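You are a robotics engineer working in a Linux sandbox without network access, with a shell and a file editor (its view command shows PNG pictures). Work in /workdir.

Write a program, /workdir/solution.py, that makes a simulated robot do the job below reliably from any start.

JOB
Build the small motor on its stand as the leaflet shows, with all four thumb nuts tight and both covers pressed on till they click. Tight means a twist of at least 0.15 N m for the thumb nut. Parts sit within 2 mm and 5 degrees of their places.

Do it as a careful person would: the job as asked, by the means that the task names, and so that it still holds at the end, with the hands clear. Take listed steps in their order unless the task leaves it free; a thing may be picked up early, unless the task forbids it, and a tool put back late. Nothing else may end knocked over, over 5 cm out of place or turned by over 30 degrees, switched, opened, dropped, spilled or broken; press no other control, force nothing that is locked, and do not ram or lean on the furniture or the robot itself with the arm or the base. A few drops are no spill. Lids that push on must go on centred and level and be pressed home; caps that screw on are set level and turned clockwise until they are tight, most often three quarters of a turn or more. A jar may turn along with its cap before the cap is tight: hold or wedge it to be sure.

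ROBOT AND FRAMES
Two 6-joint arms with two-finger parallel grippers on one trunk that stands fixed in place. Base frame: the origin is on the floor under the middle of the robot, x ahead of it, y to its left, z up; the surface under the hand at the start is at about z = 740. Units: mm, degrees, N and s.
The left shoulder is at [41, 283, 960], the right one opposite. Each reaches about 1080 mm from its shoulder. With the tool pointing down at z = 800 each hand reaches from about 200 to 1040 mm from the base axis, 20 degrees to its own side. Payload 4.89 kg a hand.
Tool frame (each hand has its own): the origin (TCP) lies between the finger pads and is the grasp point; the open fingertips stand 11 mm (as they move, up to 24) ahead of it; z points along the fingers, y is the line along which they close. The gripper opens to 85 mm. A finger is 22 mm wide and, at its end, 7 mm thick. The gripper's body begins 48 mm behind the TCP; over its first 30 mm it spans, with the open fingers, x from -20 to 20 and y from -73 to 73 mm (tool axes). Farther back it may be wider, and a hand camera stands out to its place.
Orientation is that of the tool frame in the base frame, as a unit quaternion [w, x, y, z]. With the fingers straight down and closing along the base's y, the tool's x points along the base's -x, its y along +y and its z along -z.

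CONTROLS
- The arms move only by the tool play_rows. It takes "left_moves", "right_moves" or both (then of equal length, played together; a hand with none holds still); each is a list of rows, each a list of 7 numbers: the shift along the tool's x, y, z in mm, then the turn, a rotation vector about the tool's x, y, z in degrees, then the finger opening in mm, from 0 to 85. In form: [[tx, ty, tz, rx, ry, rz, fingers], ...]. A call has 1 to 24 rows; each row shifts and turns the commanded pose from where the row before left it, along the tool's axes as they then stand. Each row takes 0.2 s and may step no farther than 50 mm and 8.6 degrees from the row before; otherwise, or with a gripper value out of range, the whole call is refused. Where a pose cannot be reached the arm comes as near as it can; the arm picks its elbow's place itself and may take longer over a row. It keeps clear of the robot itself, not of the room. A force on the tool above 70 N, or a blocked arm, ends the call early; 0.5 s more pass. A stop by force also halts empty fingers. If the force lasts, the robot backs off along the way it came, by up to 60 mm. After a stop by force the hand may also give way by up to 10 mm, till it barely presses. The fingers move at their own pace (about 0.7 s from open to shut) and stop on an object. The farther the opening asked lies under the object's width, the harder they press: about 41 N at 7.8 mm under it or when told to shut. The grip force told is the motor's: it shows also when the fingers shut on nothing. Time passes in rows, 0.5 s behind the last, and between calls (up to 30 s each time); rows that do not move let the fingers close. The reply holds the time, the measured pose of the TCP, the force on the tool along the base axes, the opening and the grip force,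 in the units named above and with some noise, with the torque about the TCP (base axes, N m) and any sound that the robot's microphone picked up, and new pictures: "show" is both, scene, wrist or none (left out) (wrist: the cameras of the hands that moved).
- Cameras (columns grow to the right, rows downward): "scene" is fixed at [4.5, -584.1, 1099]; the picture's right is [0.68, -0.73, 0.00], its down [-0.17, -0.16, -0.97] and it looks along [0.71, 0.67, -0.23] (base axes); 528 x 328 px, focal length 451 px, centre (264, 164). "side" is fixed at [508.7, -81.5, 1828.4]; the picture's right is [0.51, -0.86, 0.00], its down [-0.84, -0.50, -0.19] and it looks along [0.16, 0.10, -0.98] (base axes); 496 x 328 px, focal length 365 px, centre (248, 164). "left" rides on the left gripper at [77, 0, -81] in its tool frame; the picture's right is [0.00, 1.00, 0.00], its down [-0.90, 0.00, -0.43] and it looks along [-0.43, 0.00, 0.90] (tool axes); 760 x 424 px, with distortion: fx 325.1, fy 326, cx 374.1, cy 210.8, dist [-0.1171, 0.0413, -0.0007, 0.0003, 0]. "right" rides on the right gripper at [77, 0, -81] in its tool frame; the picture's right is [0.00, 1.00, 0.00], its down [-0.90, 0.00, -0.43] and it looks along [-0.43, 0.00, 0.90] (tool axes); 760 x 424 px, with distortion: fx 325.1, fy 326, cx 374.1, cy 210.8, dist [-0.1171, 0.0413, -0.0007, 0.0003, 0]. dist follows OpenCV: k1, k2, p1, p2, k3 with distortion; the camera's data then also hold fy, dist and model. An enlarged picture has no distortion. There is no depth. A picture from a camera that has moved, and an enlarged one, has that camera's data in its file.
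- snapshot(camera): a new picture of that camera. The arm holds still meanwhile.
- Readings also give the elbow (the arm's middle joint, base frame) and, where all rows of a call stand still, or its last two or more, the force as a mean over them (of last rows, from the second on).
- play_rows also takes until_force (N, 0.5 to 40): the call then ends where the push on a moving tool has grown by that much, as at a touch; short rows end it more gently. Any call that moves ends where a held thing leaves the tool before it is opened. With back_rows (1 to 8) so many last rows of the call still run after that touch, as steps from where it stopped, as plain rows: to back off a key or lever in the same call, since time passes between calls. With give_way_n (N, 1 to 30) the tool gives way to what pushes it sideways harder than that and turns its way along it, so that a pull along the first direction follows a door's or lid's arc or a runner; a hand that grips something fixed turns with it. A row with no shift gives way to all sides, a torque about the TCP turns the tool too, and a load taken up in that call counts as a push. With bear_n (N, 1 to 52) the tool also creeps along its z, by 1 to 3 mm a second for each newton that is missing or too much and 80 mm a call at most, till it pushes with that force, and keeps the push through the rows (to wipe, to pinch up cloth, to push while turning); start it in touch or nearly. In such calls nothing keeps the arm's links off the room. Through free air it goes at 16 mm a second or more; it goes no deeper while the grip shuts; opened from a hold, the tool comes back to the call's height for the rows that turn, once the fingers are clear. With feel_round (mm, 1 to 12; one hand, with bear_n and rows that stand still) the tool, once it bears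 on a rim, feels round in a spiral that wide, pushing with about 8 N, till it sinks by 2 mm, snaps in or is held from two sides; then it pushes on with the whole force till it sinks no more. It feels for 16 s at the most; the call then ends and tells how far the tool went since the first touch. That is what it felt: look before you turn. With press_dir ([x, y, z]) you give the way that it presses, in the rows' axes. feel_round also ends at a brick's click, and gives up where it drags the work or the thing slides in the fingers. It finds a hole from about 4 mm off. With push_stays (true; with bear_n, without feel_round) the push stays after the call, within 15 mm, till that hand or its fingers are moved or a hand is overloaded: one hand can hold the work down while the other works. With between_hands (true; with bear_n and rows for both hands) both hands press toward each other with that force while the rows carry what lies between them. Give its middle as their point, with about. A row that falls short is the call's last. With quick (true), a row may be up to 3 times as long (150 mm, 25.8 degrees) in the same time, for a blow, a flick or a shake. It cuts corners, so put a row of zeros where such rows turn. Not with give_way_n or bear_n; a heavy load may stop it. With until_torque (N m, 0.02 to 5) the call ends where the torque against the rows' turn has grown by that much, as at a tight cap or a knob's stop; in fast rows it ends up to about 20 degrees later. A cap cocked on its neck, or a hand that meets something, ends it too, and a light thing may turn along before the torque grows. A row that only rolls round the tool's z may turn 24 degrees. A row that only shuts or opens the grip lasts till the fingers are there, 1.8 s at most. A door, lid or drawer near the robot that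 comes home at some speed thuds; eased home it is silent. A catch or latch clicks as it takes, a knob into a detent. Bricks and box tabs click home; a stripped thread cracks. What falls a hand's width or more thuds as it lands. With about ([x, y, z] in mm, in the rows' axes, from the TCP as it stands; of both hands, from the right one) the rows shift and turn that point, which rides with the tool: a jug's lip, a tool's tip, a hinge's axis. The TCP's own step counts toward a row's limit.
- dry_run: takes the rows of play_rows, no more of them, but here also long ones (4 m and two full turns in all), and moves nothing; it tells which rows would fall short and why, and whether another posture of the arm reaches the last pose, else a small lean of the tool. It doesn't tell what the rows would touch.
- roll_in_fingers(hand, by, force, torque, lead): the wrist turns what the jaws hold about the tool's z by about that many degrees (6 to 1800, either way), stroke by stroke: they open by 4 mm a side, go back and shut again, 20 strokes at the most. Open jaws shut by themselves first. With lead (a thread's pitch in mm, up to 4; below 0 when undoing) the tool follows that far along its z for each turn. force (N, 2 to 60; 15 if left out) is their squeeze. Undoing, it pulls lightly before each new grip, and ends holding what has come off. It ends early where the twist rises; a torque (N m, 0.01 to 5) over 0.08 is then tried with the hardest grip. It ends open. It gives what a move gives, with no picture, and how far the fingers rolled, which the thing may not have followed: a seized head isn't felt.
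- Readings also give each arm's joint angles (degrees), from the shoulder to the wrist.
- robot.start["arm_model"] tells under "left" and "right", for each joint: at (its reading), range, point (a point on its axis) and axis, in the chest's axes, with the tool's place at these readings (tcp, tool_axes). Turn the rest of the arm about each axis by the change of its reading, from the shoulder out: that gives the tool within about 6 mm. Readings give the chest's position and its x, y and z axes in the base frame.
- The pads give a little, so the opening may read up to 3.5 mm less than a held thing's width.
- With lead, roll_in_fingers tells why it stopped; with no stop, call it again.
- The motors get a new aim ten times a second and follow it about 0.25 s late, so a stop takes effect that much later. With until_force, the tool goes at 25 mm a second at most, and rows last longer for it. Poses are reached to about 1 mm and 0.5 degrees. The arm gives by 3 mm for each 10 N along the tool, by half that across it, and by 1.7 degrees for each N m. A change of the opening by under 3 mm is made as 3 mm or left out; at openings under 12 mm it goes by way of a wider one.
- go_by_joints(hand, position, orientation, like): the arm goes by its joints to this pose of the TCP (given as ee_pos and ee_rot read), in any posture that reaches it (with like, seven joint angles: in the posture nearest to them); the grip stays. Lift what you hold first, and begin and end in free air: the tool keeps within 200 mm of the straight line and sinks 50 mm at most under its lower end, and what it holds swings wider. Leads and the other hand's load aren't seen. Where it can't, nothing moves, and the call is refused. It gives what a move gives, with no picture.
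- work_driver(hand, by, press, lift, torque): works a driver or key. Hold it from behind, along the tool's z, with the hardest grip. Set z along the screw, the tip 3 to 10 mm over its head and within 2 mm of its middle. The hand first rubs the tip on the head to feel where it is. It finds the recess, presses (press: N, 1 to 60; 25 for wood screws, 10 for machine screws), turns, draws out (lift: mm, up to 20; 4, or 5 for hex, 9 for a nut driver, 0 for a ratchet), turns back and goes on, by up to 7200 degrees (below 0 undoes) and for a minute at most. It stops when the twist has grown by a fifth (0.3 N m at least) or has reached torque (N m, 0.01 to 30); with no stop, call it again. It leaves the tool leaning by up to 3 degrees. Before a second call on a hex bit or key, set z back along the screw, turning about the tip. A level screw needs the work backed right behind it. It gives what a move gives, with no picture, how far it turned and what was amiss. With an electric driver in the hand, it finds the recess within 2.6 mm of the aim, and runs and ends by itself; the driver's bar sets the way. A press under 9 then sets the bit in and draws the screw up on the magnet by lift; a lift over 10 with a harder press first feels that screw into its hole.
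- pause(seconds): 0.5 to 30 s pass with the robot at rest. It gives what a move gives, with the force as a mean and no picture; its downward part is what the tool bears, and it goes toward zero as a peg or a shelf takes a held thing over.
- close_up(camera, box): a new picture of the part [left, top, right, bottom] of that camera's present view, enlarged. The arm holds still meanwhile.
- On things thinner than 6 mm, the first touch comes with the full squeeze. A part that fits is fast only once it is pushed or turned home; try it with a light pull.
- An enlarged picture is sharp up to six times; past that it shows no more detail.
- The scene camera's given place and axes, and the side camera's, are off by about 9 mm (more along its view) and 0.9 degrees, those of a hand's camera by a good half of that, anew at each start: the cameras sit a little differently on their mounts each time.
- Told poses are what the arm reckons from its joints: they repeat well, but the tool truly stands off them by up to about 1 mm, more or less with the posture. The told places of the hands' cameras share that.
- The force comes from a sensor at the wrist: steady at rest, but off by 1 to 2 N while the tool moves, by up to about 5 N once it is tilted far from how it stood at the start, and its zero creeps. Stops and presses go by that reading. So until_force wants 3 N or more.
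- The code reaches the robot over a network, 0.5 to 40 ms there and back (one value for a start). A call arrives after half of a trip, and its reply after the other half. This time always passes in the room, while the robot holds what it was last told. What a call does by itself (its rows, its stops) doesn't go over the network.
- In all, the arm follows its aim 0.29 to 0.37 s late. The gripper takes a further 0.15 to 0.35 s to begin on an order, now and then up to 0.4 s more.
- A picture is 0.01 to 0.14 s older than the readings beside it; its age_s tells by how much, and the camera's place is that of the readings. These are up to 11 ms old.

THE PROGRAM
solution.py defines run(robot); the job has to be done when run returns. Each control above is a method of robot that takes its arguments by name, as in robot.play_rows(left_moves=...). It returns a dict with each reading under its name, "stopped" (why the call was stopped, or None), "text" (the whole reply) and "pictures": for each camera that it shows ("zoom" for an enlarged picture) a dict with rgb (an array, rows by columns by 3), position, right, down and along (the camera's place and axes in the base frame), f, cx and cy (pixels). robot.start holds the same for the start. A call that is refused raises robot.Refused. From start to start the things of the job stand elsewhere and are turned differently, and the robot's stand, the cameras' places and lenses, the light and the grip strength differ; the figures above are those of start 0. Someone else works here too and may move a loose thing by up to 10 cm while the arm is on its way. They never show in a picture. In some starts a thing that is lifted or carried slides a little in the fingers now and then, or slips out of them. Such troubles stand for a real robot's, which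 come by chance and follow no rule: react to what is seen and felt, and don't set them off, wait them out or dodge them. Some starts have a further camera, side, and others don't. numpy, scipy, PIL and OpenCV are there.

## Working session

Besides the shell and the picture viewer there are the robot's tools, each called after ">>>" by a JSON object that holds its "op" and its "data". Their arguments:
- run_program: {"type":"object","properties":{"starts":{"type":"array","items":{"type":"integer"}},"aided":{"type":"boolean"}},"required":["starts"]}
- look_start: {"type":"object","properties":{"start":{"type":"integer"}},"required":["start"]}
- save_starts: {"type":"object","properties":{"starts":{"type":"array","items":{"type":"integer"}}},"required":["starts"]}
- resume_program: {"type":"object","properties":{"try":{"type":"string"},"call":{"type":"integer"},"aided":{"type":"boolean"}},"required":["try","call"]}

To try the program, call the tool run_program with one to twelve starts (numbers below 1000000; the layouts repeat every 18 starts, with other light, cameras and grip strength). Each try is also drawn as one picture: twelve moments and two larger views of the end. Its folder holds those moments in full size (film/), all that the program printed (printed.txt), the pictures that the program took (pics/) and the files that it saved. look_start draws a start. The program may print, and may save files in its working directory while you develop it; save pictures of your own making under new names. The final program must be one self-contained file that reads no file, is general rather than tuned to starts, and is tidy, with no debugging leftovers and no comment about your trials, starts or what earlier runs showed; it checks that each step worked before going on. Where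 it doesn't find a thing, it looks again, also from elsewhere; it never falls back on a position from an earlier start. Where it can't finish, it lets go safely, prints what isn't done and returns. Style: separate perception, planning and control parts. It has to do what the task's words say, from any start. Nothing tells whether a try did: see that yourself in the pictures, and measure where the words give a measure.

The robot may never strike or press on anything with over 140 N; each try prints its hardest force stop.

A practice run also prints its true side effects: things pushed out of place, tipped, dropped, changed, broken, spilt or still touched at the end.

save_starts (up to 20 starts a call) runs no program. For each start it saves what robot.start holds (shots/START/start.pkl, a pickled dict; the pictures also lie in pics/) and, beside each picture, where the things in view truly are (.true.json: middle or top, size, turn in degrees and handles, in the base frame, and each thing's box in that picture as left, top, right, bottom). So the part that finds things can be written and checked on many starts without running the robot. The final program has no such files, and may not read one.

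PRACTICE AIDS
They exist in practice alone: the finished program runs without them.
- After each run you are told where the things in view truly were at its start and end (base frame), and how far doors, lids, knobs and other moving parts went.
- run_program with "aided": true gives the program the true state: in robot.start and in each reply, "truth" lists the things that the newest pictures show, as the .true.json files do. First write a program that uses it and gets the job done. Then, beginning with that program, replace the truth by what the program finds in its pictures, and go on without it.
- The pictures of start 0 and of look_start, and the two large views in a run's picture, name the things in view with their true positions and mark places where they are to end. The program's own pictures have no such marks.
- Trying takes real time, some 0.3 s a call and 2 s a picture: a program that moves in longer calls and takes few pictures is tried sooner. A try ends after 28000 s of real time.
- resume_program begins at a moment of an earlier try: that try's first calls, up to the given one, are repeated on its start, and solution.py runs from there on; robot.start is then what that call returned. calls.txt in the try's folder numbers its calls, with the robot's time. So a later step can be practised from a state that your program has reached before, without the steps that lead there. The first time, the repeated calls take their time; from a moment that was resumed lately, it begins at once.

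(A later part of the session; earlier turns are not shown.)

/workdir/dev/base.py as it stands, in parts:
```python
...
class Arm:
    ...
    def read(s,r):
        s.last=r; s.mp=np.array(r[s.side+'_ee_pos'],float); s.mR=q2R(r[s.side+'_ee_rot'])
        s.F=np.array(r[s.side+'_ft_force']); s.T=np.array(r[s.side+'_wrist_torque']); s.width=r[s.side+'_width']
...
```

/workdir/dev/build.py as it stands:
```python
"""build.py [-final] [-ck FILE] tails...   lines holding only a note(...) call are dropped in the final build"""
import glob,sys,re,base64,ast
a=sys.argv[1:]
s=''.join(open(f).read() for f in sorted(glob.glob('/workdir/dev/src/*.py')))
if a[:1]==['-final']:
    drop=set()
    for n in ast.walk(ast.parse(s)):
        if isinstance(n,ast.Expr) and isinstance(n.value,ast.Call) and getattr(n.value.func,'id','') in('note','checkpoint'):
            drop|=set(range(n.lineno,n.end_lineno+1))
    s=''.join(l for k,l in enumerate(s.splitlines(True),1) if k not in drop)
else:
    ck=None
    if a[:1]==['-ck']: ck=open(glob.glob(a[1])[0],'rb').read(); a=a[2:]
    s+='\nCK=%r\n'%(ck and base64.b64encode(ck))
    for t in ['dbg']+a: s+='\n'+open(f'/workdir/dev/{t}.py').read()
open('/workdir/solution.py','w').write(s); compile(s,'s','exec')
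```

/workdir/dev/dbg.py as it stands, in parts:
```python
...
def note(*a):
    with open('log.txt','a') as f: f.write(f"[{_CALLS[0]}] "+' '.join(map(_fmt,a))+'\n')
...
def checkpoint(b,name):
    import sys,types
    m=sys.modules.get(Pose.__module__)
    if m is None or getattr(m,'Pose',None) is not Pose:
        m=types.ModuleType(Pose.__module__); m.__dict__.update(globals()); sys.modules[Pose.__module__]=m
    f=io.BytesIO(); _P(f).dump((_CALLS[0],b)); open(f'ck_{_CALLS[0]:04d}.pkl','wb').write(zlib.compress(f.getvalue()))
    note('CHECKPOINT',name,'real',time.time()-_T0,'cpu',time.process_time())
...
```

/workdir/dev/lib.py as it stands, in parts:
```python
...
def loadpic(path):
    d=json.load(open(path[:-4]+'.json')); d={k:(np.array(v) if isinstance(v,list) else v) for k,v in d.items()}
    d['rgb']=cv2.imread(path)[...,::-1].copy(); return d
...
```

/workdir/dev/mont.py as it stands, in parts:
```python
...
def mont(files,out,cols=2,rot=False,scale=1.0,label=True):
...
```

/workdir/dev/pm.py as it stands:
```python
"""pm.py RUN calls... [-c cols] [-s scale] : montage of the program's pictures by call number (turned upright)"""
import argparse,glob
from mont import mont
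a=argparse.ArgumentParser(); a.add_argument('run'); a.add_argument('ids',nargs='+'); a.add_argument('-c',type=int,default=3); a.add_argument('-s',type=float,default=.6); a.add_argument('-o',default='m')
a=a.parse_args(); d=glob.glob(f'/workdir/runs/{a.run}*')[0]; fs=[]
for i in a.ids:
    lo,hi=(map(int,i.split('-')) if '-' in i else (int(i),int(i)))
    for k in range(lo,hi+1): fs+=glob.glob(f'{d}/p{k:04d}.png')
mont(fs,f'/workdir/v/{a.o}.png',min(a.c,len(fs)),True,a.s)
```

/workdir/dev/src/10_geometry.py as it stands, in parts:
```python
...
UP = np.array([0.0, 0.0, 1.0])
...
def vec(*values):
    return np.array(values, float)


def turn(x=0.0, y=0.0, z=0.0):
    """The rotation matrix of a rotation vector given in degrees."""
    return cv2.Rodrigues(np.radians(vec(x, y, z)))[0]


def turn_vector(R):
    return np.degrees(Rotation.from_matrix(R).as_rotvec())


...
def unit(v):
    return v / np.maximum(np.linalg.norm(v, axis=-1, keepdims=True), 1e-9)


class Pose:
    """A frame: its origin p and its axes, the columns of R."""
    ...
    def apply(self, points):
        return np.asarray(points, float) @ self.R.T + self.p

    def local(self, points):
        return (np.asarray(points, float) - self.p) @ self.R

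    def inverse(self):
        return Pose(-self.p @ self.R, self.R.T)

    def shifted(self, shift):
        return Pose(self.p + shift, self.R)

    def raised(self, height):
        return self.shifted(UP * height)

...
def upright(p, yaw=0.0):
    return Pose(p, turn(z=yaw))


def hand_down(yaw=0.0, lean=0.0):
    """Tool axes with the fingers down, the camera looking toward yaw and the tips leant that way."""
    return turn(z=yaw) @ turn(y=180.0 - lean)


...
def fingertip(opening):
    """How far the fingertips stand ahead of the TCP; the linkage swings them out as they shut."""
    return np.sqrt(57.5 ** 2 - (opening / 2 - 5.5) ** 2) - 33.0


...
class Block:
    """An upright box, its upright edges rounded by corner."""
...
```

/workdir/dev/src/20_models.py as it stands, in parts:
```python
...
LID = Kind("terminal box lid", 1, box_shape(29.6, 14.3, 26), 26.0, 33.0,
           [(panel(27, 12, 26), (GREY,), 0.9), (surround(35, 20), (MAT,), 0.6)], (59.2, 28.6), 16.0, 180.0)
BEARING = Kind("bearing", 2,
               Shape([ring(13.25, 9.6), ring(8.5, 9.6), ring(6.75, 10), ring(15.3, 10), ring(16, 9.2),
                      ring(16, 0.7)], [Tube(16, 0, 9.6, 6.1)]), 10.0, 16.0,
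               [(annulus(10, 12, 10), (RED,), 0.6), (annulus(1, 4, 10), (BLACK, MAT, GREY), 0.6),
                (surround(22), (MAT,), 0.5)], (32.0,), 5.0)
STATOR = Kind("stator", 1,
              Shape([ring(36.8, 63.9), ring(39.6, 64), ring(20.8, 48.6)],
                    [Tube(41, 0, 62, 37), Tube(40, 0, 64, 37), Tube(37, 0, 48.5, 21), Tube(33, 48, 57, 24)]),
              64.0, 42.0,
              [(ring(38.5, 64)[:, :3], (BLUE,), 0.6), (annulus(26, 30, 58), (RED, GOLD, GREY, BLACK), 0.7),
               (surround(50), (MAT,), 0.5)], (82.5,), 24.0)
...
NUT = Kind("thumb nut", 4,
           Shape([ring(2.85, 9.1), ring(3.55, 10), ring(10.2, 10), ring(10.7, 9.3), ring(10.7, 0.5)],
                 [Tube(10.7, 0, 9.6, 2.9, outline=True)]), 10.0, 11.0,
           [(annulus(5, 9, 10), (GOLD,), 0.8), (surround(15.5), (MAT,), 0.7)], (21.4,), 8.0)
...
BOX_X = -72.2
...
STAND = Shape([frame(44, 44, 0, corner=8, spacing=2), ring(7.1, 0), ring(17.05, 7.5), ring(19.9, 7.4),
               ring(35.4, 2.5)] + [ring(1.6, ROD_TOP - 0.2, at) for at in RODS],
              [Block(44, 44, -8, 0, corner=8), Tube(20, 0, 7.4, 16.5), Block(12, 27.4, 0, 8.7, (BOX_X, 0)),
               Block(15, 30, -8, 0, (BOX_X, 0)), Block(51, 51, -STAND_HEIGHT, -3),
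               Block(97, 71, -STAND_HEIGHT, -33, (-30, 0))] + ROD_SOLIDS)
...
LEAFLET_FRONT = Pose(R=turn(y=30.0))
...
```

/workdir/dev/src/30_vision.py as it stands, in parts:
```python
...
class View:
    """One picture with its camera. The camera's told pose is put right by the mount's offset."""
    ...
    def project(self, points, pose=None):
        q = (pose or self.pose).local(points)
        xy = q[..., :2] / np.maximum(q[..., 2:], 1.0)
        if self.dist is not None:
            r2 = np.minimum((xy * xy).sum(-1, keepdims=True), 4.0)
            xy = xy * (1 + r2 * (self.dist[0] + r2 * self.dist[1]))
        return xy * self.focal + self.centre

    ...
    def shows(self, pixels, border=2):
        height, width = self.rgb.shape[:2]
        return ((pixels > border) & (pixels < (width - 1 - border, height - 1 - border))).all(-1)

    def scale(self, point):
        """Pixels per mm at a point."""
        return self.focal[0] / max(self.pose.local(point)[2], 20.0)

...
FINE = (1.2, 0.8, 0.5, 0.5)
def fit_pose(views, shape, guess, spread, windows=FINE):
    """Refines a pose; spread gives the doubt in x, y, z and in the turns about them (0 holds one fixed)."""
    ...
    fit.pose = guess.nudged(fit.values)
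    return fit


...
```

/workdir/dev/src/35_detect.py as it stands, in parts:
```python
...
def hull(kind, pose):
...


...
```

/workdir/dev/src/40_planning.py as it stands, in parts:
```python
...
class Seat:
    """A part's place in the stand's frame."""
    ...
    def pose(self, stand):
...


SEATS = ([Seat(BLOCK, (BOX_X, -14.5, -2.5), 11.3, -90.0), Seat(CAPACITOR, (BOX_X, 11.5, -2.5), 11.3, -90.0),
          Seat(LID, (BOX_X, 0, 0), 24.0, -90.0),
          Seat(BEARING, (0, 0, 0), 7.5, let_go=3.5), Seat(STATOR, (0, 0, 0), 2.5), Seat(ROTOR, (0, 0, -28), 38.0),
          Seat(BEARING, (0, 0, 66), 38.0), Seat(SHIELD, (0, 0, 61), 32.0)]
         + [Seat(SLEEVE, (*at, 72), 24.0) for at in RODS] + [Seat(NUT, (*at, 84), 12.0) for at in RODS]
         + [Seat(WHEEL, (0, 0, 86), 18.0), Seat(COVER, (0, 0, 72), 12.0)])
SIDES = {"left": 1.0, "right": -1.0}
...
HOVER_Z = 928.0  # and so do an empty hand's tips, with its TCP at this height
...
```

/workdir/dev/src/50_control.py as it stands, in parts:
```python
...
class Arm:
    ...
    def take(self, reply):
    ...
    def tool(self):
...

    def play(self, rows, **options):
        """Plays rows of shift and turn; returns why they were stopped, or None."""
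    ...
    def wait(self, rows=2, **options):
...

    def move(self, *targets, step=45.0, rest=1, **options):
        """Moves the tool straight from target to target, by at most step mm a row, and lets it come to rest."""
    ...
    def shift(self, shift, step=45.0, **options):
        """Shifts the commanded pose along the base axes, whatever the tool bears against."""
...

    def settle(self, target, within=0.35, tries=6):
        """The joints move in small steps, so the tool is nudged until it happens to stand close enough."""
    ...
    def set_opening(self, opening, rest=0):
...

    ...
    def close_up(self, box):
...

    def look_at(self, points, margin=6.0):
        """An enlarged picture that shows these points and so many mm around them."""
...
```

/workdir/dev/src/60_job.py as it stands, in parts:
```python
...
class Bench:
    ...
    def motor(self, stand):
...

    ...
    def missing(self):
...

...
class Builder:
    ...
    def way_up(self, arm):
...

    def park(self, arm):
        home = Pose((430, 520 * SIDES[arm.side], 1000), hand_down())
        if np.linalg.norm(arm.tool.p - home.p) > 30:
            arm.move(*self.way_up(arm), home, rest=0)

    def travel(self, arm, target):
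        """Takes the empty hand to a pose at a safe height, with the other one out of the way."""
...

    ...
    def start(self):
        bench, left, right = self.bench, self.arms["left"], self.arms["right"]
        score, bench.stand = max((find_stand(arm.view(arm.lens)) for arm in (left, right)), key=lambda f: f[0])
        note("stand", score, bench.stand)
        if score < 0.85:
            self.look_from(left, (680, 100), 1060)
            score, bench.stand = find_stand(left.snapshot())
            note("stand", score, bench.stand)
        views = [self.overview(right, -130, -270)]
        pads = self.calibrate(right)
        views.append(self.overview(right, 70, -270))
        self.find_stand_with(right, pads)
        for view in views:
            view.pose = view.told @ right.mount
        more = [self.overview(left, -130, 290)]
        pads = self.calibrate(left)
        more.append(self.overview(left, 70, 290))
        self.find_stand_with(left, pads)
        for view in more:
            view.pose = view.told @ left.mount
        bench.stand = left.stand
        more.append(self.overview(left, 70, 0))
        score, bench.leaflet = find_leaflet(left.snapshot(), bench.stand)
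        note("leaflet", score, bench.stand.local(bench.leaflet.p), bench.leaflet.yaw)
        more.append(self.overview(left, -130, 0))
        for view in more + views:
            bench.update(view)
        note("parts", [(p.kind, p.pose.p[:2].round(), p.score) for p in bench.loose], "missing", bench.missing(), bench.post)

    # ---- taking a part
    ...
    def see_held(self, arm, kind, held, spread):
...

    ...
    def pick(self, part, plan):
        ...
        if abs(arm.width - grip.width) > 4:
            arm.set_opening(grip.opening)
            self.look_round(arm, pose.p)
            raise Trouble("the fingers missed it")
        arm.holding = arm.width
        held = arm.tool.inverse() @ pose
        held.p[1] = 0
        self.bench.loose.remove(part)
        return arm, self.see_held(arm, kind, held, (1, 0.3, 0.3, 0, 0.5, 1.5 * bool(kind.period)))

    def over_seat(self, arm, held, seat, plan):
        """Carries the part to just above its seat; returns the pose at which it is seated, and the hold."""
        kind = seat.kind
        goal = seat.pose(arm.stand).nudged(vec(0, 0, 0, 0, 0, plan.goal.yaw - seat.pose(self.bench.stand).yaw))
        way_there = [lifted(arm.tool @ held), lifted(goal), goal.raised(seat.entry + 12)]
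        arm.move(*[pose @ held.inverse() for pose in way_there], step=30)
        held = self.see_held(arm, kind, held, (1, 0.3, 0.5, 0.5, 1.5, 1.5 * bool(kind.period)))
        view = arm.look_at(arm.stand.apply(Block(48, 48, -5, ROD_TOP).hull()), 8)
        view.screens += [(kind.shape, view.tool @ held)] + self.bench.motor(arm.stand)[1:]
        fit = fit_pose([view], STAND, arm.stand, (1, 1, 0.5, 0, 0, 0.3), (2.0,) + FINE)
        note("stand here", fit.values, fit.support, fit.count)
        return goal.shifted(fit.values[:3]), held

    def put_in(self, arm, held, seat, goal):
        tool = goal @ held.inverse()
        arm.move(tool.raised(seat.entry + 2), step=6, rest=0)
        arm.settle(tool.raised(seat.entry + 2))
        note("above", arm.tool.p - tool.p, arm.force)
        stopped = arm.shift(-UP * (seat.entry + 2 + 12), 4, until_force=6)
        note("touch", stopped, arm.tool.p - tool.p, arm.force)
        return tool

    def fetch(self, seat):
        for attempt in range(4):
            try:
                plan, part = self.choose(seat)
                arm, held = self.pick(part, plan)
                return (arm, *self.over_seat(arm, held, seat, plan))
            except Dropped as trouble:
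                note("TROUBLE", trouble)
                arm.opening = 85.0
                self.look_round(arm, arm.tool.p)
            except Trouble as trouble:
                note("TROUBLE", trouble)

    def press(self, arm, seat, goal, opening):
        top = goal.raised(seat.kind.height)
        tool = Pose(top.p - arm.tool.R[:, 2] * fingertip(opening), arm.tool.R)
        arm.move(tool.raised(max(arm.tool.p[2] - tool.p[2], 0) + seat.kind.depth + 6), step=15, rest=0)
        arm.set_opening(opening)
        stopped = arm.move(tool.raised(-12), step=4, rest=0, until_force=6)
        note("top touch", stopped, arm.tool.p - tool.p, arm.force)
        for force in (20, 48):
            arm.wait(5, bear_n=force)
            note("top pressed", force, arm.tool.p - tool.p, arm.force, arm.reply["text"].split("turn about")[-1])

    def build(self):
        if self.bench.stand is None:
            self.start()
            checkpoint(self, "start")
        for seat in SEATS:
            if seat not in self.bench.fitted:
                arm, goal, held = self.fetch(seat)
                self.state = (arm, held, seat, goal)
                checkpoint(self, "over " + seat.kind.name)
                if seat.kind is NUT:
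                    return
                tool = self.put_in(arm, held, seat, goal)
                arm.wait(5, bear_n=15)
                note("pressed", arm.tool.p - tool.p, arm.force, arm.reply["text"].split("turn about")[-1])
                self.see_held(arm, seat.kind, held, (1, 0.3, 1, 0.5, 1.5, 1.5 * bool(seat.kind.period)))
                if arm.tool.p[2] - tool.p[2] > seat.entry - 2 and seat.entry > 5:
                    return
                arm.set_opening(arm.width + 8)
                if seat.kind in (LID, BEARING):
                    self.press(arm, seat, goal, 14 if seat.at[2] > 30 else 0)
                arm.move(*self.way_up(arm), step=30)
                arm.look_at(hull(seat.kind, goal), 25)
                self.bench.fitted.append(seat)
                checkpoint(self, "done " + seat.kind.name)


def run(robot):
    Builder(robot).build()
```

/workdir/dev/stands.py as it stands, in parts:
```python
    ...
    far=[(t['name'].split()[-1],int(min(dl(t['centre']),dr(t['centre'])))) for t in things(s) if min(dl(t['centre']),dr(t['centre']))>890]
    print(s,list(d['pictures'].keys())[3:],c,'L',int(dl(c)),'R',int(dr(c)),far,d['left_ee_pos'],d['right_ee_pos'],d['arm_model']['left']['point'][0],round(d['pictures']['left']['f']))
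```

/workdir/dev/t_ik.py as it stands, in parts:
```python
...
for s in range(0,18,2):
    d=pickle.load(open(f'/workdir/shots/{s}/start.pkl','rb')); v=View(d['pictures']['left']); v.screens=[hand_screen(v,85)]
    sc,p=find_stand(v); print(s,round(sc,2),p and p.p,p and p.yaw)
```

View /workdir/v/m.png

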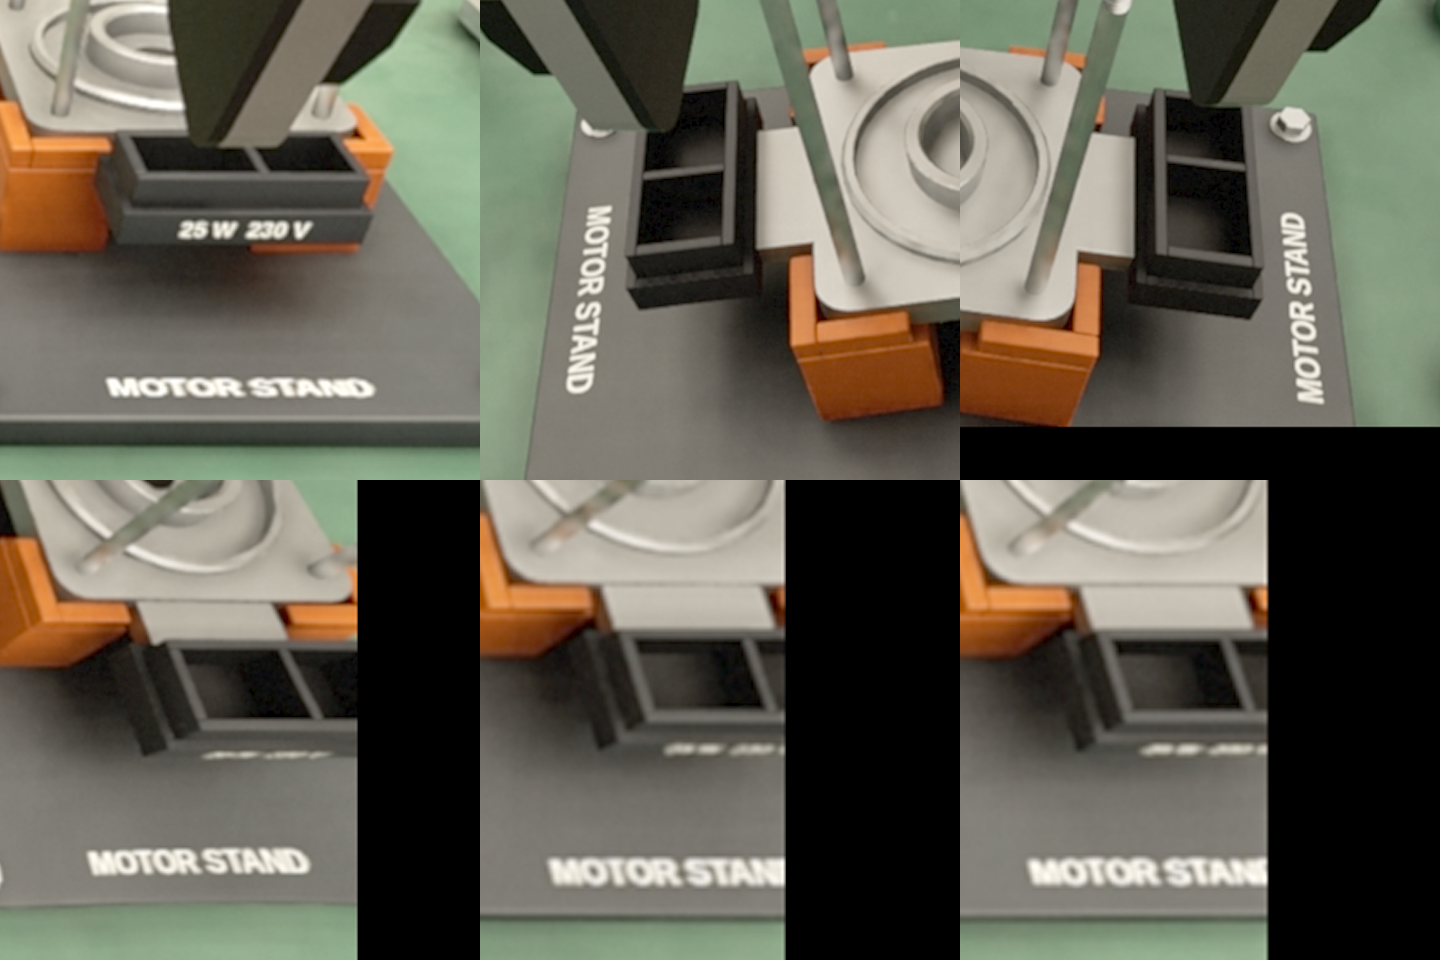

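```bash
cd /workdir && cat > dev/x1.py <<'E'
def main(b):
    arm=b.arms['left']; arm.take(b.robot.start); arm.opening=0.0; arm.holding=0
    _CALLS[0]=84
    p0=arm.tool.p.copy(); stand=arm.stand
    def look():
        view=arm.close_up((60,60,700,417))
        view.screens+= [(LID.shape,SEATS[2].pose(stand))]
        f=fit_pose([view],STAND,stand,(3,1,2,1,4,1),(4,3,2)+FINE); note('   shield',f.values,f.support)
    look()
    out=unit((p0-vec(60,420,p0[2])))
    for k in range(14):
        lat=vec(*arm.force[:2],0)
        arm.shift(-UP*1.5-out*0.45+lat*0.2,5)
        note(k,arm.tool.p-p0,arm.force,arm.torque,arm.reply['text'].split('heard')[1:] )
        if k%3==2: look()
        if 'heard' in arm.reply['text'] or arm.force[2]>42: break
    look()
    arm.move(Pose(p0+UP*5,arm.tool.R),step=5); look()
    arm.move(Pose(p0-UP*8,arm.tool.R),step=3,rest=0,until_force=4); note('touch',arm.tool.p-p0)
    arm.move(Pose(p0+UP*80,arm.tool.R)); look()
E
python3 dev/build.py -ck 'runs/013_start1/ck_0070.pkl' x1
```

```text
(no output)
```

>>> {"op": "resume_program", "data": {"try": "013_start1", "call": 84}}

```text
start 1: the program ran to its end; ended at 142 s after 25 calls; force stops 0; side effects: none; picture: runs/014_start1/film.png
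truly, at the start (base frame, mm): ball bearing middle [731.0, -44.0, 745.0], turned -51.0 degrees; finned stator middle [901.0, 454.0, 772.0], turned -106.0 degrees; motor rotor middle [772.0, 476.0, 806.0], turned -133.0 degrees; ball bearing middle [725.0, 296.0, 745.0], turned 51.0 degrees; rear end shield middle [809.0, -190.0, 751.0], turned -88.0 degrees; spacer sleeve middle [886.0, -39.0, 746.0], turned 146.0 degrees; spacer sleeve middle [557.0, -211.0, 746.0], turned 170.0 degrees; spacer sleeve middle [630.0, -205.0, 746.0], turned 152.0 degrees; spacer sleeve middle [606.0, -103.0, 746.0], turned 160.0 degrees; encoder wheel middle [636.0, -260.0, 747.0], turned 109.0 degrees; run capacitor middle [612.0, 3.0, 753.0], turned 74.0 degrees; terminal block middle [586.0, 113.0, 752.0], turned -165.0 degrees; thumb nut middle [891.0, 225.0, 745.0], turned 84.0 degrees; thumb nut middle [788.0, -85.0, 745.0], turned -164.0 degrees; thumb nut middle [730.0, 220.0, 745.0], turned -50.0 degrees; thumb nut middle [668.0, -57.0, 745.0], turned -84.0 degrees
truly, at the end (base frame, mm): ball bearing middle [731.0, -44.0, 745.0], turned -51.0 degrees; finned stator middle [901.0, 454.0, 772.0], turned -106.0 degrees; motor rotor middle [772.0, 476.0, 806.0], turned -133.0 degrees; ball bearing middle [725.0, 296.0, 745.0], turned 51.0 degrees; rear end shield middle [809.0, -190.0, 751.0], turned -88.0 degrees; spacer sleeve middle [886.0, -39.0, 746.0], turned 146.0 degrees; spacer sleeve middle [557.0, -211.0, 746.0], turned 170.0 degrees; spacer sleeve middle [630.0, -205.0, 746.0], turned 152.0 degrees; spacer sleeve middle [606.0, -103.0, 746.0], turned 160.0 degrees; encoder wheel middle [636.0, -260.0, 747.0], turned 109.0 degrees; run capacitor middle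 [684.0, 111.0, 792.0], turned 90.0 degrees; terminal block middle [684.0, 85.0, 791.0], turned -90.0 degrees; thumb nut middle [891.0, 225.0, 745.0], turned 84.0 degrees; thumb nut middle [788.0, -85.0, 745.0], turned -164.0 degrees; thumb nut middle [730.0, 220.0, 745.0], turned -50.0 degrees; thumb nut middle [668.0, -57.0, 745.0], turned -84.0 degrees
```

```bash
cd /workdir; cat runs/014*/log.txt
```

```text
[85]    shield [ 0.15 -0.26  0.39 -0.06 -0.91 -0.06] 0.97
[86] 0 [-1.2   0.09 -0.73] [1.1 0.7 3.8] [-0.02  0.01  0.02] ()
[87] 1 [-1.3   0.09 -1.03] [-0.5  1.2  6.6] [-0.06  0.    0.03] ()
[88] 2 [-2.5   0.39 -1.83] [-1.5 -0.3  7.5] [-0.02 -0.02  0.03] ()
[89]    shield [ 0.1  -0.28  0.06  0.01 -1.06 -0.03] 0.81
[90] 3 [-3.27  0.01 -3.5 ] [-2.8 -0.1  8.6] [-0.04  0.02  0.02] ()
[91] 4 [-4.07  0.31 -4.8 ] [-2.2  0.1  8.5] [-0.1  -0.01  0.01] ()
[92] 5 [-4.67  0.41 -6.  ] [-3.3 -1.4  8.4] [-0.08 -0.04 -0.01] ()
[93]    shield [-0.79 -0.26 -0.24  0.03 -1.21  0.04] 0.89
[94] 6 [-5.68  0.66 -6.11] [-2.8  0.3 10.1] [-0.11 -0.14 -0.02] ()
[95] 7 [-6.38  0.46 -6.51] [-3.1  0.4 12.1] [-0.07 -0.19 -0.02] ()
[96] 8 [-7.88  0.56 -7.01] [-3.3 -1.4 15.4] [-0.09 -0.33 -0.09] ()
[97]    shield [-0.84 -0.12 -0.27  0.09 -0.94 -0.05] 1.00
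[98] 9 [-8.08  0.55 -6.93] [-3.5  1.3 19.2] [-0.19 -0.46 -0.18] ()
[99] 10 [-8.68  0.65 -7.13] [-2.8 -0.2 20. ] [-0.16 -0.58 -0.18] ()
[100] 11 [-9.18  0.75 -7.23] [-2.5 -2.2 21.5] [-0.14 -0.7  -0.22] ()
[101]    shield [-1.   -0.19 -0.34  0.14 -1.14 -0.08] 0.92
[102] 12 [-9.98  0.57 -8.13] [-3.1 -1.7 23.1] [-0.11 -0.7  -0.25] ()
[103] 13 [-11.38   0.37  -9.03] [-4.1  0.7 24. ] [-0.18 -0.75 -0.25] ()
[104]    shield [-0.94 -0.02 -0.38  0.06 -1.12 -0.05] 1.00
[106]    shield [ 2.52  0.24  0.37  0.16  0.69 -0.32] 0.88
[107] touch [-2.13  0.79 -5.76]
[109]    shield [ 3.84 -0.32  2.18 -0.16 -2.18 -0.14] 0.49
[109] END real 375.46 cpu 2.21
```

```bash
cd /workdir && python3 dev/pm.py 014 85 89 93 97 104 106 -c 3 -s 0.7; grep real= runs/014*/replies.txt | cut -c1-32 | tr '\n' ' '
```

```text
[85] close_up real=1.7 camera=le [86] play_rows real=4.8 left_mov [87] play_rows real=3.8 left_mov [88] play_rows real=3.6 left_mov [89] close_up real=1.3 camera=le [90] play_rows real=4.3 left_mov [91] play_rows real=4.2 left_mov [92] play_rows real=5.0 left_mov [93] close_up real=1.3 camera=le [94] play_rows real=5.8 left_mov [95] play_rows real=3.6 left_mov [96] play_rows real=4.3 left_mov [97] close_up real=1.2 camera=le [98] play_rows real=4.8 left_mov [99] play_rows real=4.4 left_mov [100] play_rows real=4.1 left_mo [101] close_up real=1.4 camera=l [102] play_rows real=5.9 left_mo [103] play_rows real=5.1 left_mo [104] close_up real=1.4 camera=l [105] play_rows real=9.0 left_mo [106] close_up real=1.4 camera=l [107] play_rows real=6.0 left_mo [108] play_rows real=4.6 left_mo [109] close_up real=1.2 camera=l 
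```

View /workdir/v/m.png

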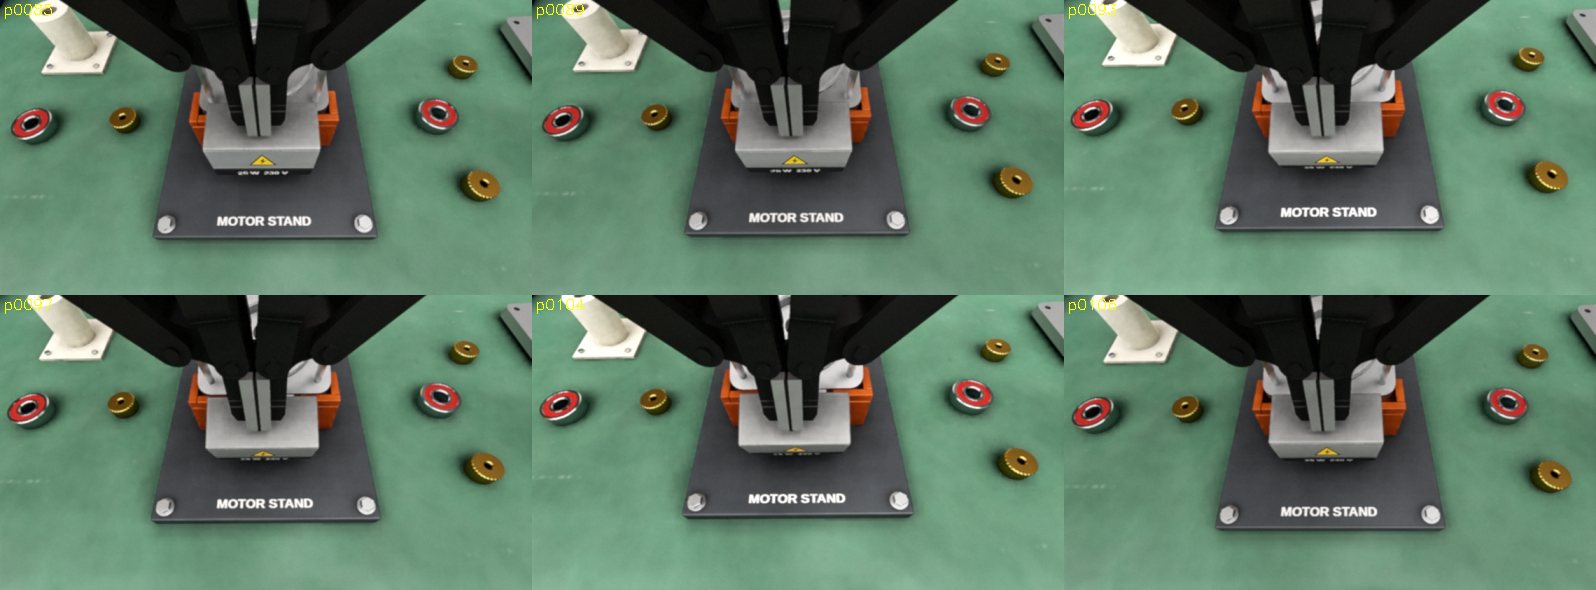

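```bash
cd /workdir/dev && cat > t_v.py <<'E'
from lib import *
import glob
L=upright((957.2,3.3,740),-4)@LEAFLET_FRONT
c=[]
p=L.apply((0,20,215))
for f in sorted(glob.glob('/workdir/runs/00[2-9]_start0/pics/*.png')):
    try: v=View(loadpic(f))
    except Exception: continue
    px=v.project(p); s=v.scale(p)
    if v.shows(px,30*s) and v.pose.local(p)[2]>50: c.append((s,f,px))
c.sort(key=lambda x:-x[0])
for x in c[:6]: print(x)
mont([x[1] for x in c[:2]],'/workdir/v/m.png',2,True)
E
python3 t_v.py
```

```text
(np.float64(1.3812739303609691), '/workdir/runs/005_start0/pics/013_left.png', array([521.28, 378.63]))
(np.float64(0.9715963154722727), '/workdir/runs/002_start0/pics/003_right.png', array([389.16, 264.03]))
(np.float64(0.9303287239977474), '/workdir/runs/003_start0/pics/001_right.png', array([390.24, 171.69]))
(np.float64(0.9180104023017932), '/workdir/runs/002_start0/pics/001_zoom.png', array([197.06,  94.28]))
(np.float64(0.847968459220398), '/workdir/runs/002_start0/pics/002_right.png', array([427.76, 343.37]))
(np.float64(0.3778365795370735), '/workdir/runs/002_start0/pics/000_scene.png', array([372.14, 123.53]))
```

View /workdir/v/m.png

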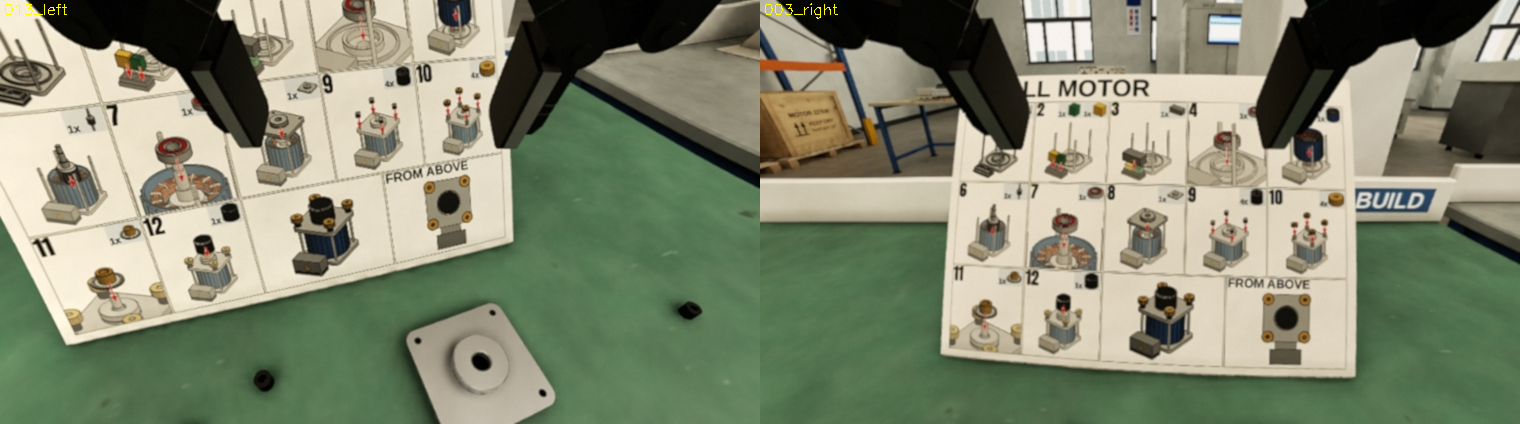

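```bash
cd /workdir && cat > dev/x1.py <<'E'
def main(b):
    arm=b.arms['left']; arm.take(b.robot.start); arm.opening=0.0; arm.holding=0
    _CALLS[0]=84
    p0=arm.tool.p.copy(); stand=arm.stand; R=arm.tool.R
    look=lambda: arm.close_up((160,150,600,400))
    arm.move(Pose(p0+UP*3,R),Pose(p0+(10,0,3),R),step=10,rest=0)
    f0=arm.force.copy()
    arm.move(Pose(p0+(10,0,-3),R),step=3,rest=0,until_force=3.5); note('touch',arm.tool.p-p0,arm.force,f0)
    p1=arm.tool.p.copy(); total=np.zeros(3)
    for k in range(9):
        F=arm.force-f0
        want=-0.4*(F[2]+5)
        d=vec(np.clip((F[0]-want)*0.22,-1.5,1.5),F[1]*0.15,-2.0); total+=d
        arm.shift(d,5)
        note(k,arm.tool.p-p1,arm.force-f0,arm.torque,total,arm.reply['text'].split('heard')[1:] )
        if k%3==2: look()
        if 'heard' in arm.reply['text'] or arm.force[2]>46: break
    look()
    arm.shift(-total,4); note('back',arm.tool.p-p1,arm.force-f0)
    arm.shift(UP*80); arm.wait(1)
    view=arm.look_at(arm.stand.apply(Block(70, 48, -5, 60, (-20, 0)).hull()), 8)
    view.screens+= [(LID.shape,SEATS[2].pose(stand))]
    f=fit_pose([view],STAND,stand,(3,1,2,1,4,1),(4,3,2)+FINE); note('   shield',f.values,f.support,f.count)
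E
python3 dev/build.py -ck 'runs/013_start1/ck_0070.pkl' x1
```

```text
(no output)
```

>>> {"op": "resume_program", "data": {"try": "013_start1", "call": 84}}

```text
start 1: the program ran to its end; ended at 139 s after 19 calls; force stops 0; side effects: none; picture: runs/015_start1/film.png
truly, at the start (base frame, mm): ball bearing middle [731.0, -44.0, 745.0], turned -51.0 degrees; finned stator middle [901.0, 454.0, 772.0], turned -106.0 degrees; motor rotor middle [772.0, 476.0, 806.0], turned -133.0 degrees; ball bearing middle [725.0, 296.0, 745.0], turned 51.0 degrees; rear end shield middle [809.0, -190.0, 751.0], turned -88.0 degrees; spacer sleeve middle [886.0, -39.0, 746.0], turned 146.0 degrees; spacer sleeve middle [557.0, -211.0, 746.0], turned 170.0 degrees; spacer sleeve middle [630.0, -205.0, 746.0], turned 152.0 degrees; spacer sleeve middle [606.0, -103.0, 746.0], turned 160.0 degrees; encoder wheel middle [636.0, -260.0, 747.0], turned 109.0 degrees; run capacitor middle [612.0, 3.0, 753.0], turned 74.0 degrees; terminal block middle [586.0, 113.0, 752.0], turned -165.0 degrees; thumb nut middle [891.0, 225.0, 745.0], turned 84.0 degrees; thumb nut middle [788.0, -85.0, 745.0], turned -164.0 degrees; thumb nut middle [730.0, 220.0, 745.0], turned -50.0 degrees; thumb nut middle [668.0, -57.0, 745.0], turned -84.0 degrees
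truly, at the end (base frame, mm): ball bearing middle [731.0, -44.0, 745.0], turned -51.0 degrees; finned stator middle [901.0, 454.0, 772.0], turned -106.0 degrees; motor rotor middle [772.0, 476.0, 806.0], turned -133.0 degrees; ball bearing middle [725.0, 296.0, 745.0], turned 51.0 degrees; rear end shield middle [809.0, -190.0, 751.0], turned -88.0 degrees; spacer sleeve middle [886.0, -39.0, 746.0], turned 146.0 degrees; spacer sleeve middle [557.0, -211.0, 746.0], turned 170.0 degrees; spacer sleeve middle [630.0, -205.0, 746.0], turned 152.0 degrees; spacer sleeve middle [606.0, -103.0, 746.0], turned 160.0 degrees; encoder wheel middle [636.0, -260.0, 747.0], turned 109.0 degrees; thumb nut middle [891.0, 225.0, 745.0], turned 84.0 degrees; thumb nut middle [788.0, -85.0, 745.0], turned -164.0 degrees; thumb nut middle [730.0, 220.0, 745.0], turned -50.0 degrees; thumb nut middle [668.0, -57.0, 745.0], turned -84.0 degrees; encoder cover middle [885.0, -318.0, 758.0], turned 136.0 degrees; terminal box lid middle [679.0, 100.0, 797.0], turned 90.0 degrees
```

```bash
cd /workdir; cat runs/015*/log.txt;  python3 dev/pm.py 015 85-120 -c 3 -s 0.6
```

```text
[86] touch [ 9.5 -0.2  0.3] [-0.2  0.3  0.9] [0.  1.1 0.2]
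[87] 0 [ 0.1  0.  -0.2] [-0.4 -0.4  3.8] [-0.05  0.02  0.02] [ 0.46 -0.12 -2.  ] ()
[88] 1 [ 1.5 -0.3 -1. ] [-3.3  0.2  6.4] [-0.09  0.05  0.02] [ 1.14 -0.18 -4.  ] ()
[89] 2 [ 0.8 -0.5 -1.5] [-2.9  0.4  8.8] [-0.09  0.05  0.01] [ 1.42 -0.15 -6.  ] ()
[91] 3 [ 1.42 -0.17 -2.01] [-6.3  0.5 13.1] [0.01 0.18 0.02] [ 2.   -0.09 -8.  ] ()
[92] 4 [ 1.42 -0.17 -2.21] [-9.1  1.3 16.9] [-0.02  0.2   0.03] [  2.2   -0.02 -10.  ] ()
[93] 5 [ 0.62  0.23 -3.01] [-9.3  0.3 20.1] [-0.12  0.25  0.  ] [  2.13   0.18 -12.  ] ()
[95] 6 [ 0.63 -0.33 -2.79] [-11.5   0.   23.7] [-0.02  0.27  0.04] [  2.29   0.22 -14.  ] ()
[96] 7 [ 2.03 -0.33 -3.09] [-9.6  0.4 26.9] [-0.04  0.07  0.06] [  2.29   0.22 -16.  ] ()
[97] 8 [ 2.23 -0.43 -3.09] [-10.9   1.1  31.4] [-0.06  0.06  0.11] [  2.98   0.28 -18.  ] ()
[100] back [ 0.66 -0.28 -0.28] [ 0.5 -0.4  0.2]
[103]    shield [ 2.08 -0.2   2.75  0.01 -3.86 -0.02] 0.73 481
[103] END real 67.99 cpu 0.90
```

View /workdir/v/m.png

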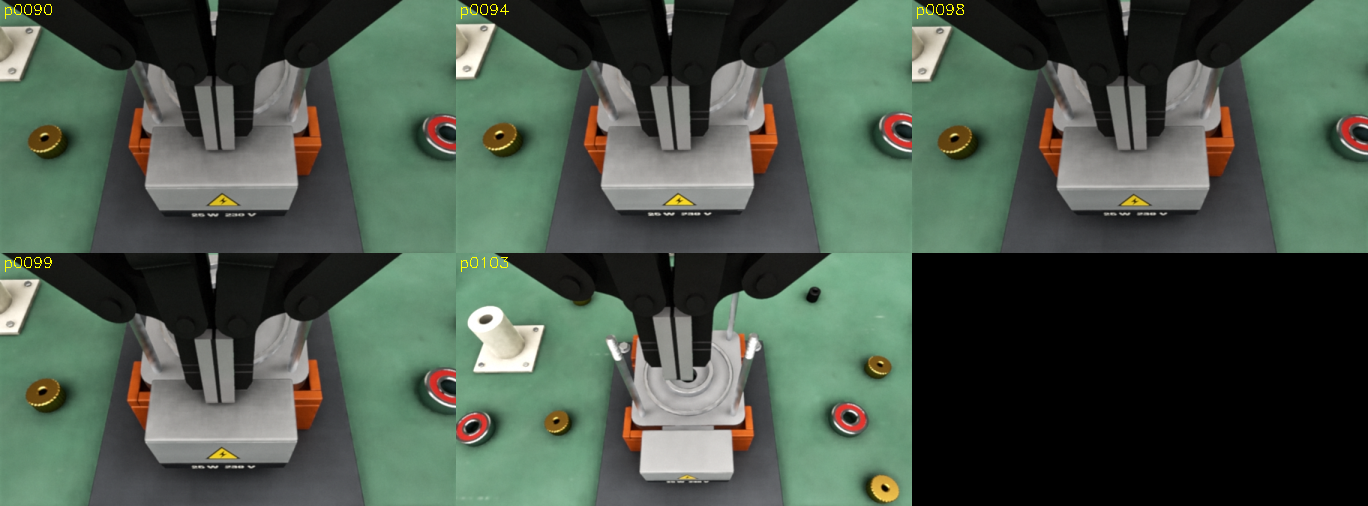

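```bash
cd /workdir
python3 - <<'E'
import pickle
for s in range(18):
    d=pickle.load(open(f'/workdir/shots/{s}/start.pkl','rb')); print(s,d['left_ee_pos'],d['right_ee_pos'])
p='/workdir/dev/src/60_job.py'; s=open(p).read()
s=s.replace("Pose((430, 520 * SIDES[arm.side], 1000), hand_down())","Pose((560, 640 * SIDES[arm.side], 1000), hand_down())")
a=s.index('    def put_in'); b=s.index('    def fetch')
s=s[:a]+'''    def lower(self, arm, tool, step, force=4.0):
        stopped = arm.shift(UP * (tool.p[2] - arm.tool.p[2]), step, until_force=force)
        return stopped is not None

    def put_in(self, arm, held, seat, goal):
        tool = goal @ held.inverse()
        arm.move(tool.raised(seat.entry + 2.5), step=6, rest=0)
        arm.settle(tool.raised(seat.entry + 2.5))
        note("above", arm.tool.p - tool.p, arm.force)
        felt = 0
        for _ in range(6):
            height = arm.tool.p[2] - tool.p[2]
            stops = [seat.entry - 3, 3, -1.0 if seat.at[0] == BOX_X else -8]
            goal_height = next(h for h in stops if h < height - 1.2) if height - 1.2 > stops[-1] else None
            if goal_height is None:
                break
            touched = self.lower(arm, tool.raised(goal_height), 4 if goal_height == 3 else 1.5)
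            note("lower", goal_height, touched, arm.tool.p - tool.p, arm.force)
            if touched:
                if arm.tool.p[2] - tool.p[2] < seat.let_go + 3 or felt >= 2:
                    break
                felt += 1
                arm.wait(3, bear_n=8, feel_round=3)
                note("felt", arm.tool.p - tool.p, arm.force, arm.reply["stopped"], arm.reply["text"].split("chest axes")[-1][50:])
        return tool

'''+s[b:]
a=s.index('    def press(self'); b=s.index('def run(robot)')
s=s[:a]+'''    def press(self, arm, seat, goal, opening):
        top = goal.raised(seat.kind.height)
        tool = Pose(top.p - arm.tool.R[:, 2] * fingertip(opening), arm.tool.R)
        arm.move(tool.raised(max(arm.tool.p[2] - tool.p[2], 0) + seat.kind.depth + 6), step=15, rest=0)
        arm.set_opening(opening)
        stopped = arm.move(tool.raised(-12), step=3, rest=0, until_force=5)
        note("top touch", bool(stopped), arm.tool.p - tool.p, arm.force)
        for force in (15, 40):
            arm.wait(3, bear_n=force)
            note("top pressed", force, arm.tool.p - tool.p, arm.force, arm.reply["text"].split("heard")[1:])

    def check_stand(self, arm):
        view = arm.look_at(arm.stand.apply(Block(70, 48, -5, 96, (-20, 0)).hull()), 8)
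        view.screens += self.bench.motor(arm.stand)[1:]
        fit = fit_pose([view], STAND, arm.stand, (3, 1, 2, 1, 4, 1), (4, 3, 2) + FINE)
        note("shield", fit.values, fit.support, fit.count)

    def press_lid(self, arm):
        stand = arm.stand
        near, far = stand.apply((-73, 0, 26.5)), stand.apply((17.5, 0, 7.5))
        along = unit(far - near)
        roll = np.degrees(np.arcsin(-along[2]))
        R = stand.R @ turn(y=roll) @ hand_down(-90 * SIDES[arm.side])
        tool = Pose(near + 42.5 * along - R[:, 2] * fingertip(85), R)
        arm.opening = 85.0
        self.travel(arm, tool.raised(HOVER_Z - tool.p[2]))
        self.check_stand(arm)
        arm.move(tool.raised(8), step=25)
        f0, m0 = arm.force.copy(), arm.torque.copy()
        note("touch", self.lower(arm, tool.raised(-4), 1.5), arm.tool.p - tool.p)
        total = np.zeros(6)
        for lid in (10, 18, 25, 31, 37, 42, 46, 47):
            F, M = arm.force - f0, arm.torque - m0
            a, b = near - arm.tool.p, far - arm.tool.p
            middle = (a + b) / 2
            moment = M[1] - (middle[2] * F[0] - middle[0] * F[2]) / 1000
            on_lid = F[2] / 2 + moment / 0.0905
            note("press", lid, "on lid", on_lid, arm.tool.p - tool.p, turn_vector(arm.tool.R @ R.T), F, M, arm.width, arm.reply["text"].split("heard")[1:])
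            if "heard" in arm.reply["text"]:
                break
            want, want_moment = 1.42 * lid, 0.58 * lid * 0.04525
            step = np.concatenate([vec(0.12 * F[0], 0.12 * F[1], -0.38 * (want - F[2])), vec(0, -1.6 * (want_moment - moment), 0)])
            total += step
            arm.play([np.concatenate([R.T @ step[:3], R.T @ step[3:]])])
        arm.close_up((60, 60, 700, 417))
        arm.play([np.concatenate([R.T @ -total[:3], R.T @ -total[3:]]) / 3] * 3)
        arm.move(*self.way_up(arm), step=30)
        self.check_stand(arm)

    def build(self, seats=SEATS):
        if self.bench.stand is None:
            self.start()
            checkpoint(self, "start")
        for seat in seats:
            if seat not in self.bench.fitted:
                arm, goal, held = self.fetch(seat)
                self.state = (arm, held, seat, goal)
                checkpoint(self, "over " + seat.kind.name)
                if seat.kind is NUT:
                    return
                tool = self.put_in(arm, held, seat, goal)
                self.see_held(arm, seat.kind, held, (1, 0.3, 1, 0.5, 1.5, 1.5 * bool(seat.kind.period)))
                if arm.tool.p[2] - tool.p[2] > max(seat.entry - 2, 6):
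                    return
                arm.set_opening(arm.width + 8)
                if seat.kind is BEARING:
                    self.press(arm, seat, goal, 14 if seat.at[2] > 30 else 0)
                arm.opening = 85.0 if seat.kind is STATOR else arm.opening
                arm.move(*self.way_up(arm), step=30)
                self.bench.fitted.append(seat)
                arm.look_at(hull(seat.kind, goal), 25)
                checkpoint(self, "done " + seat.kind.name)
                if seat.kind is LID:
                    self.press_lid(arm)


'''+s[b:]
s=s.replace("held = self.see_held(arm, kind, held, (1, 0.3, 0.5, 0.5, 1.5, 1.5 * bool(kind.period)))","held = self.see_held(arm, kind, held, (0.5, 0.3, 0.3, 0.3, 0.3, 1.0 * bool(kind.period)))")
s=s.replace("(1, 0.3, 0.3, 0, 0.5, 1.5 * bool(kind.period))","(1, 0.3, 0.4, 0, 0, 1.5 * bool(kind.period))")
s=s.replace("        return goal.shifted(fit.values[:3]), held","        return goal.shifted(fit.values[:3] * (fit.count > 150)), held")
s=s.replace('''        note("parts", [(p.kind, p.pose.p[:2].round(), p.score) for p in bench.loose], "missing", bench.missing(), bench.post)
''','''        note("missing", bench.missing(), bench.post, "parts", [(p.kind, p.pose.p[:2].round(), p.score) for p in bench.loose])
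''')
open(p,'w').write(s)
p='/workdir/dev/src/40_planning.py'; s=open(p).read()
s=s.replace("-14.5, -2.5), 11.3","-14.5, -3.3), 12.1").replace("11.5, -2.5), 11.3","11.5, -3.3), 12.1").replace("Seat(LID, (BOX_X, 0, 0), 24.0, -90.0)","Seat(LID, (BOX_X, 0, 1.5), 9.0, -90.0)")
open(p,'w').write(s)
E
grep "parts" runs/013_start2/log.txt
```

```text
0 [514.6, 221.9, 1079.9] [553.2, -285.7, 1108.1]
1 [644.7, 205.9, 1057.3] [519.8, -208.9, 1123.8]
2 [630.7, 322.7, 1056.1] [561.0, -285.7, 1026.3]
3 [633.7, 274.9, 1061.7] [611.0, -315.7, 1051.4]
4 [529.3, 183.7, 1041.0] [508.2, -235.9, 1115.8]
5 [532.8, 173.7, 1066.4] [546.4, -270.5, 1031.8]
6 [606.0, 259.6, 1102.1] [643.4, -198.6, 1083.4]
7 [498.7, 257.3, 1063.6] [610.3, -200.6, 1069.4]
8 [524.4, 199.7, 1112.0] [523.2, -199.2, 1084.8]
9 [590.8, 244.3, 1111.5] [587.4, -148.3, 1032.1]
10 [538.8, 153.3, 1108.5] [702.3, -363.9, 1019.0]
11 [537.0, 160.7, 1029.3] [668.8, -303.6, 1044.2]
12 [642.5, 399.8, 1079.2] [616.7, -186.4, 1014.7]
13 [670.3, 328.4, 1028.4] [568.8, -171.2, 1078.1]
14 [485.0, 376.1, 1018.5] [557.9, -53.5, 1076.1]
15 [542.5, 142.6, 1118.3] [672.2, -367.1, 1079.2]
16 [528.9, 185.0, 1092.9] [555.5, -280.9, 1077.8]
17 [636.7, 315.3, 1104.2] [538.4, -156.6, 1052.5]
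[29] parts ((terminal box lid [620. 378.] 0.79) (terminal block [687. 313.] 0.87) (rotor [603. 514.] 0.72) (spacer sleeve [647. 265.] 0.75) (stator [839. 521.] 0.80) (bearing [820. 265.] 0.81) (thumb nut [794.  34.] 0.78) (thumb nut [868. 125.] 0.67) (spacer sleeve [925. -54.] 0.69) (bearing [547. 110.] 0.71) (thumb nut [663.  33.] 0.72) (rear end shield [ 616. -149.] 0.74) (encoder wheel [573.  36.] 0.85) (spacer sleeve [ 623. -353.] 0.69) (spacer sleeve [ 728. -276.] 0.76) (encoder cover [ 859. -280.] 0.61)) missing (capacitor thumb nut) <[820.06 339.7  740.  ] r[ 0.    0.   -0.36]>
```

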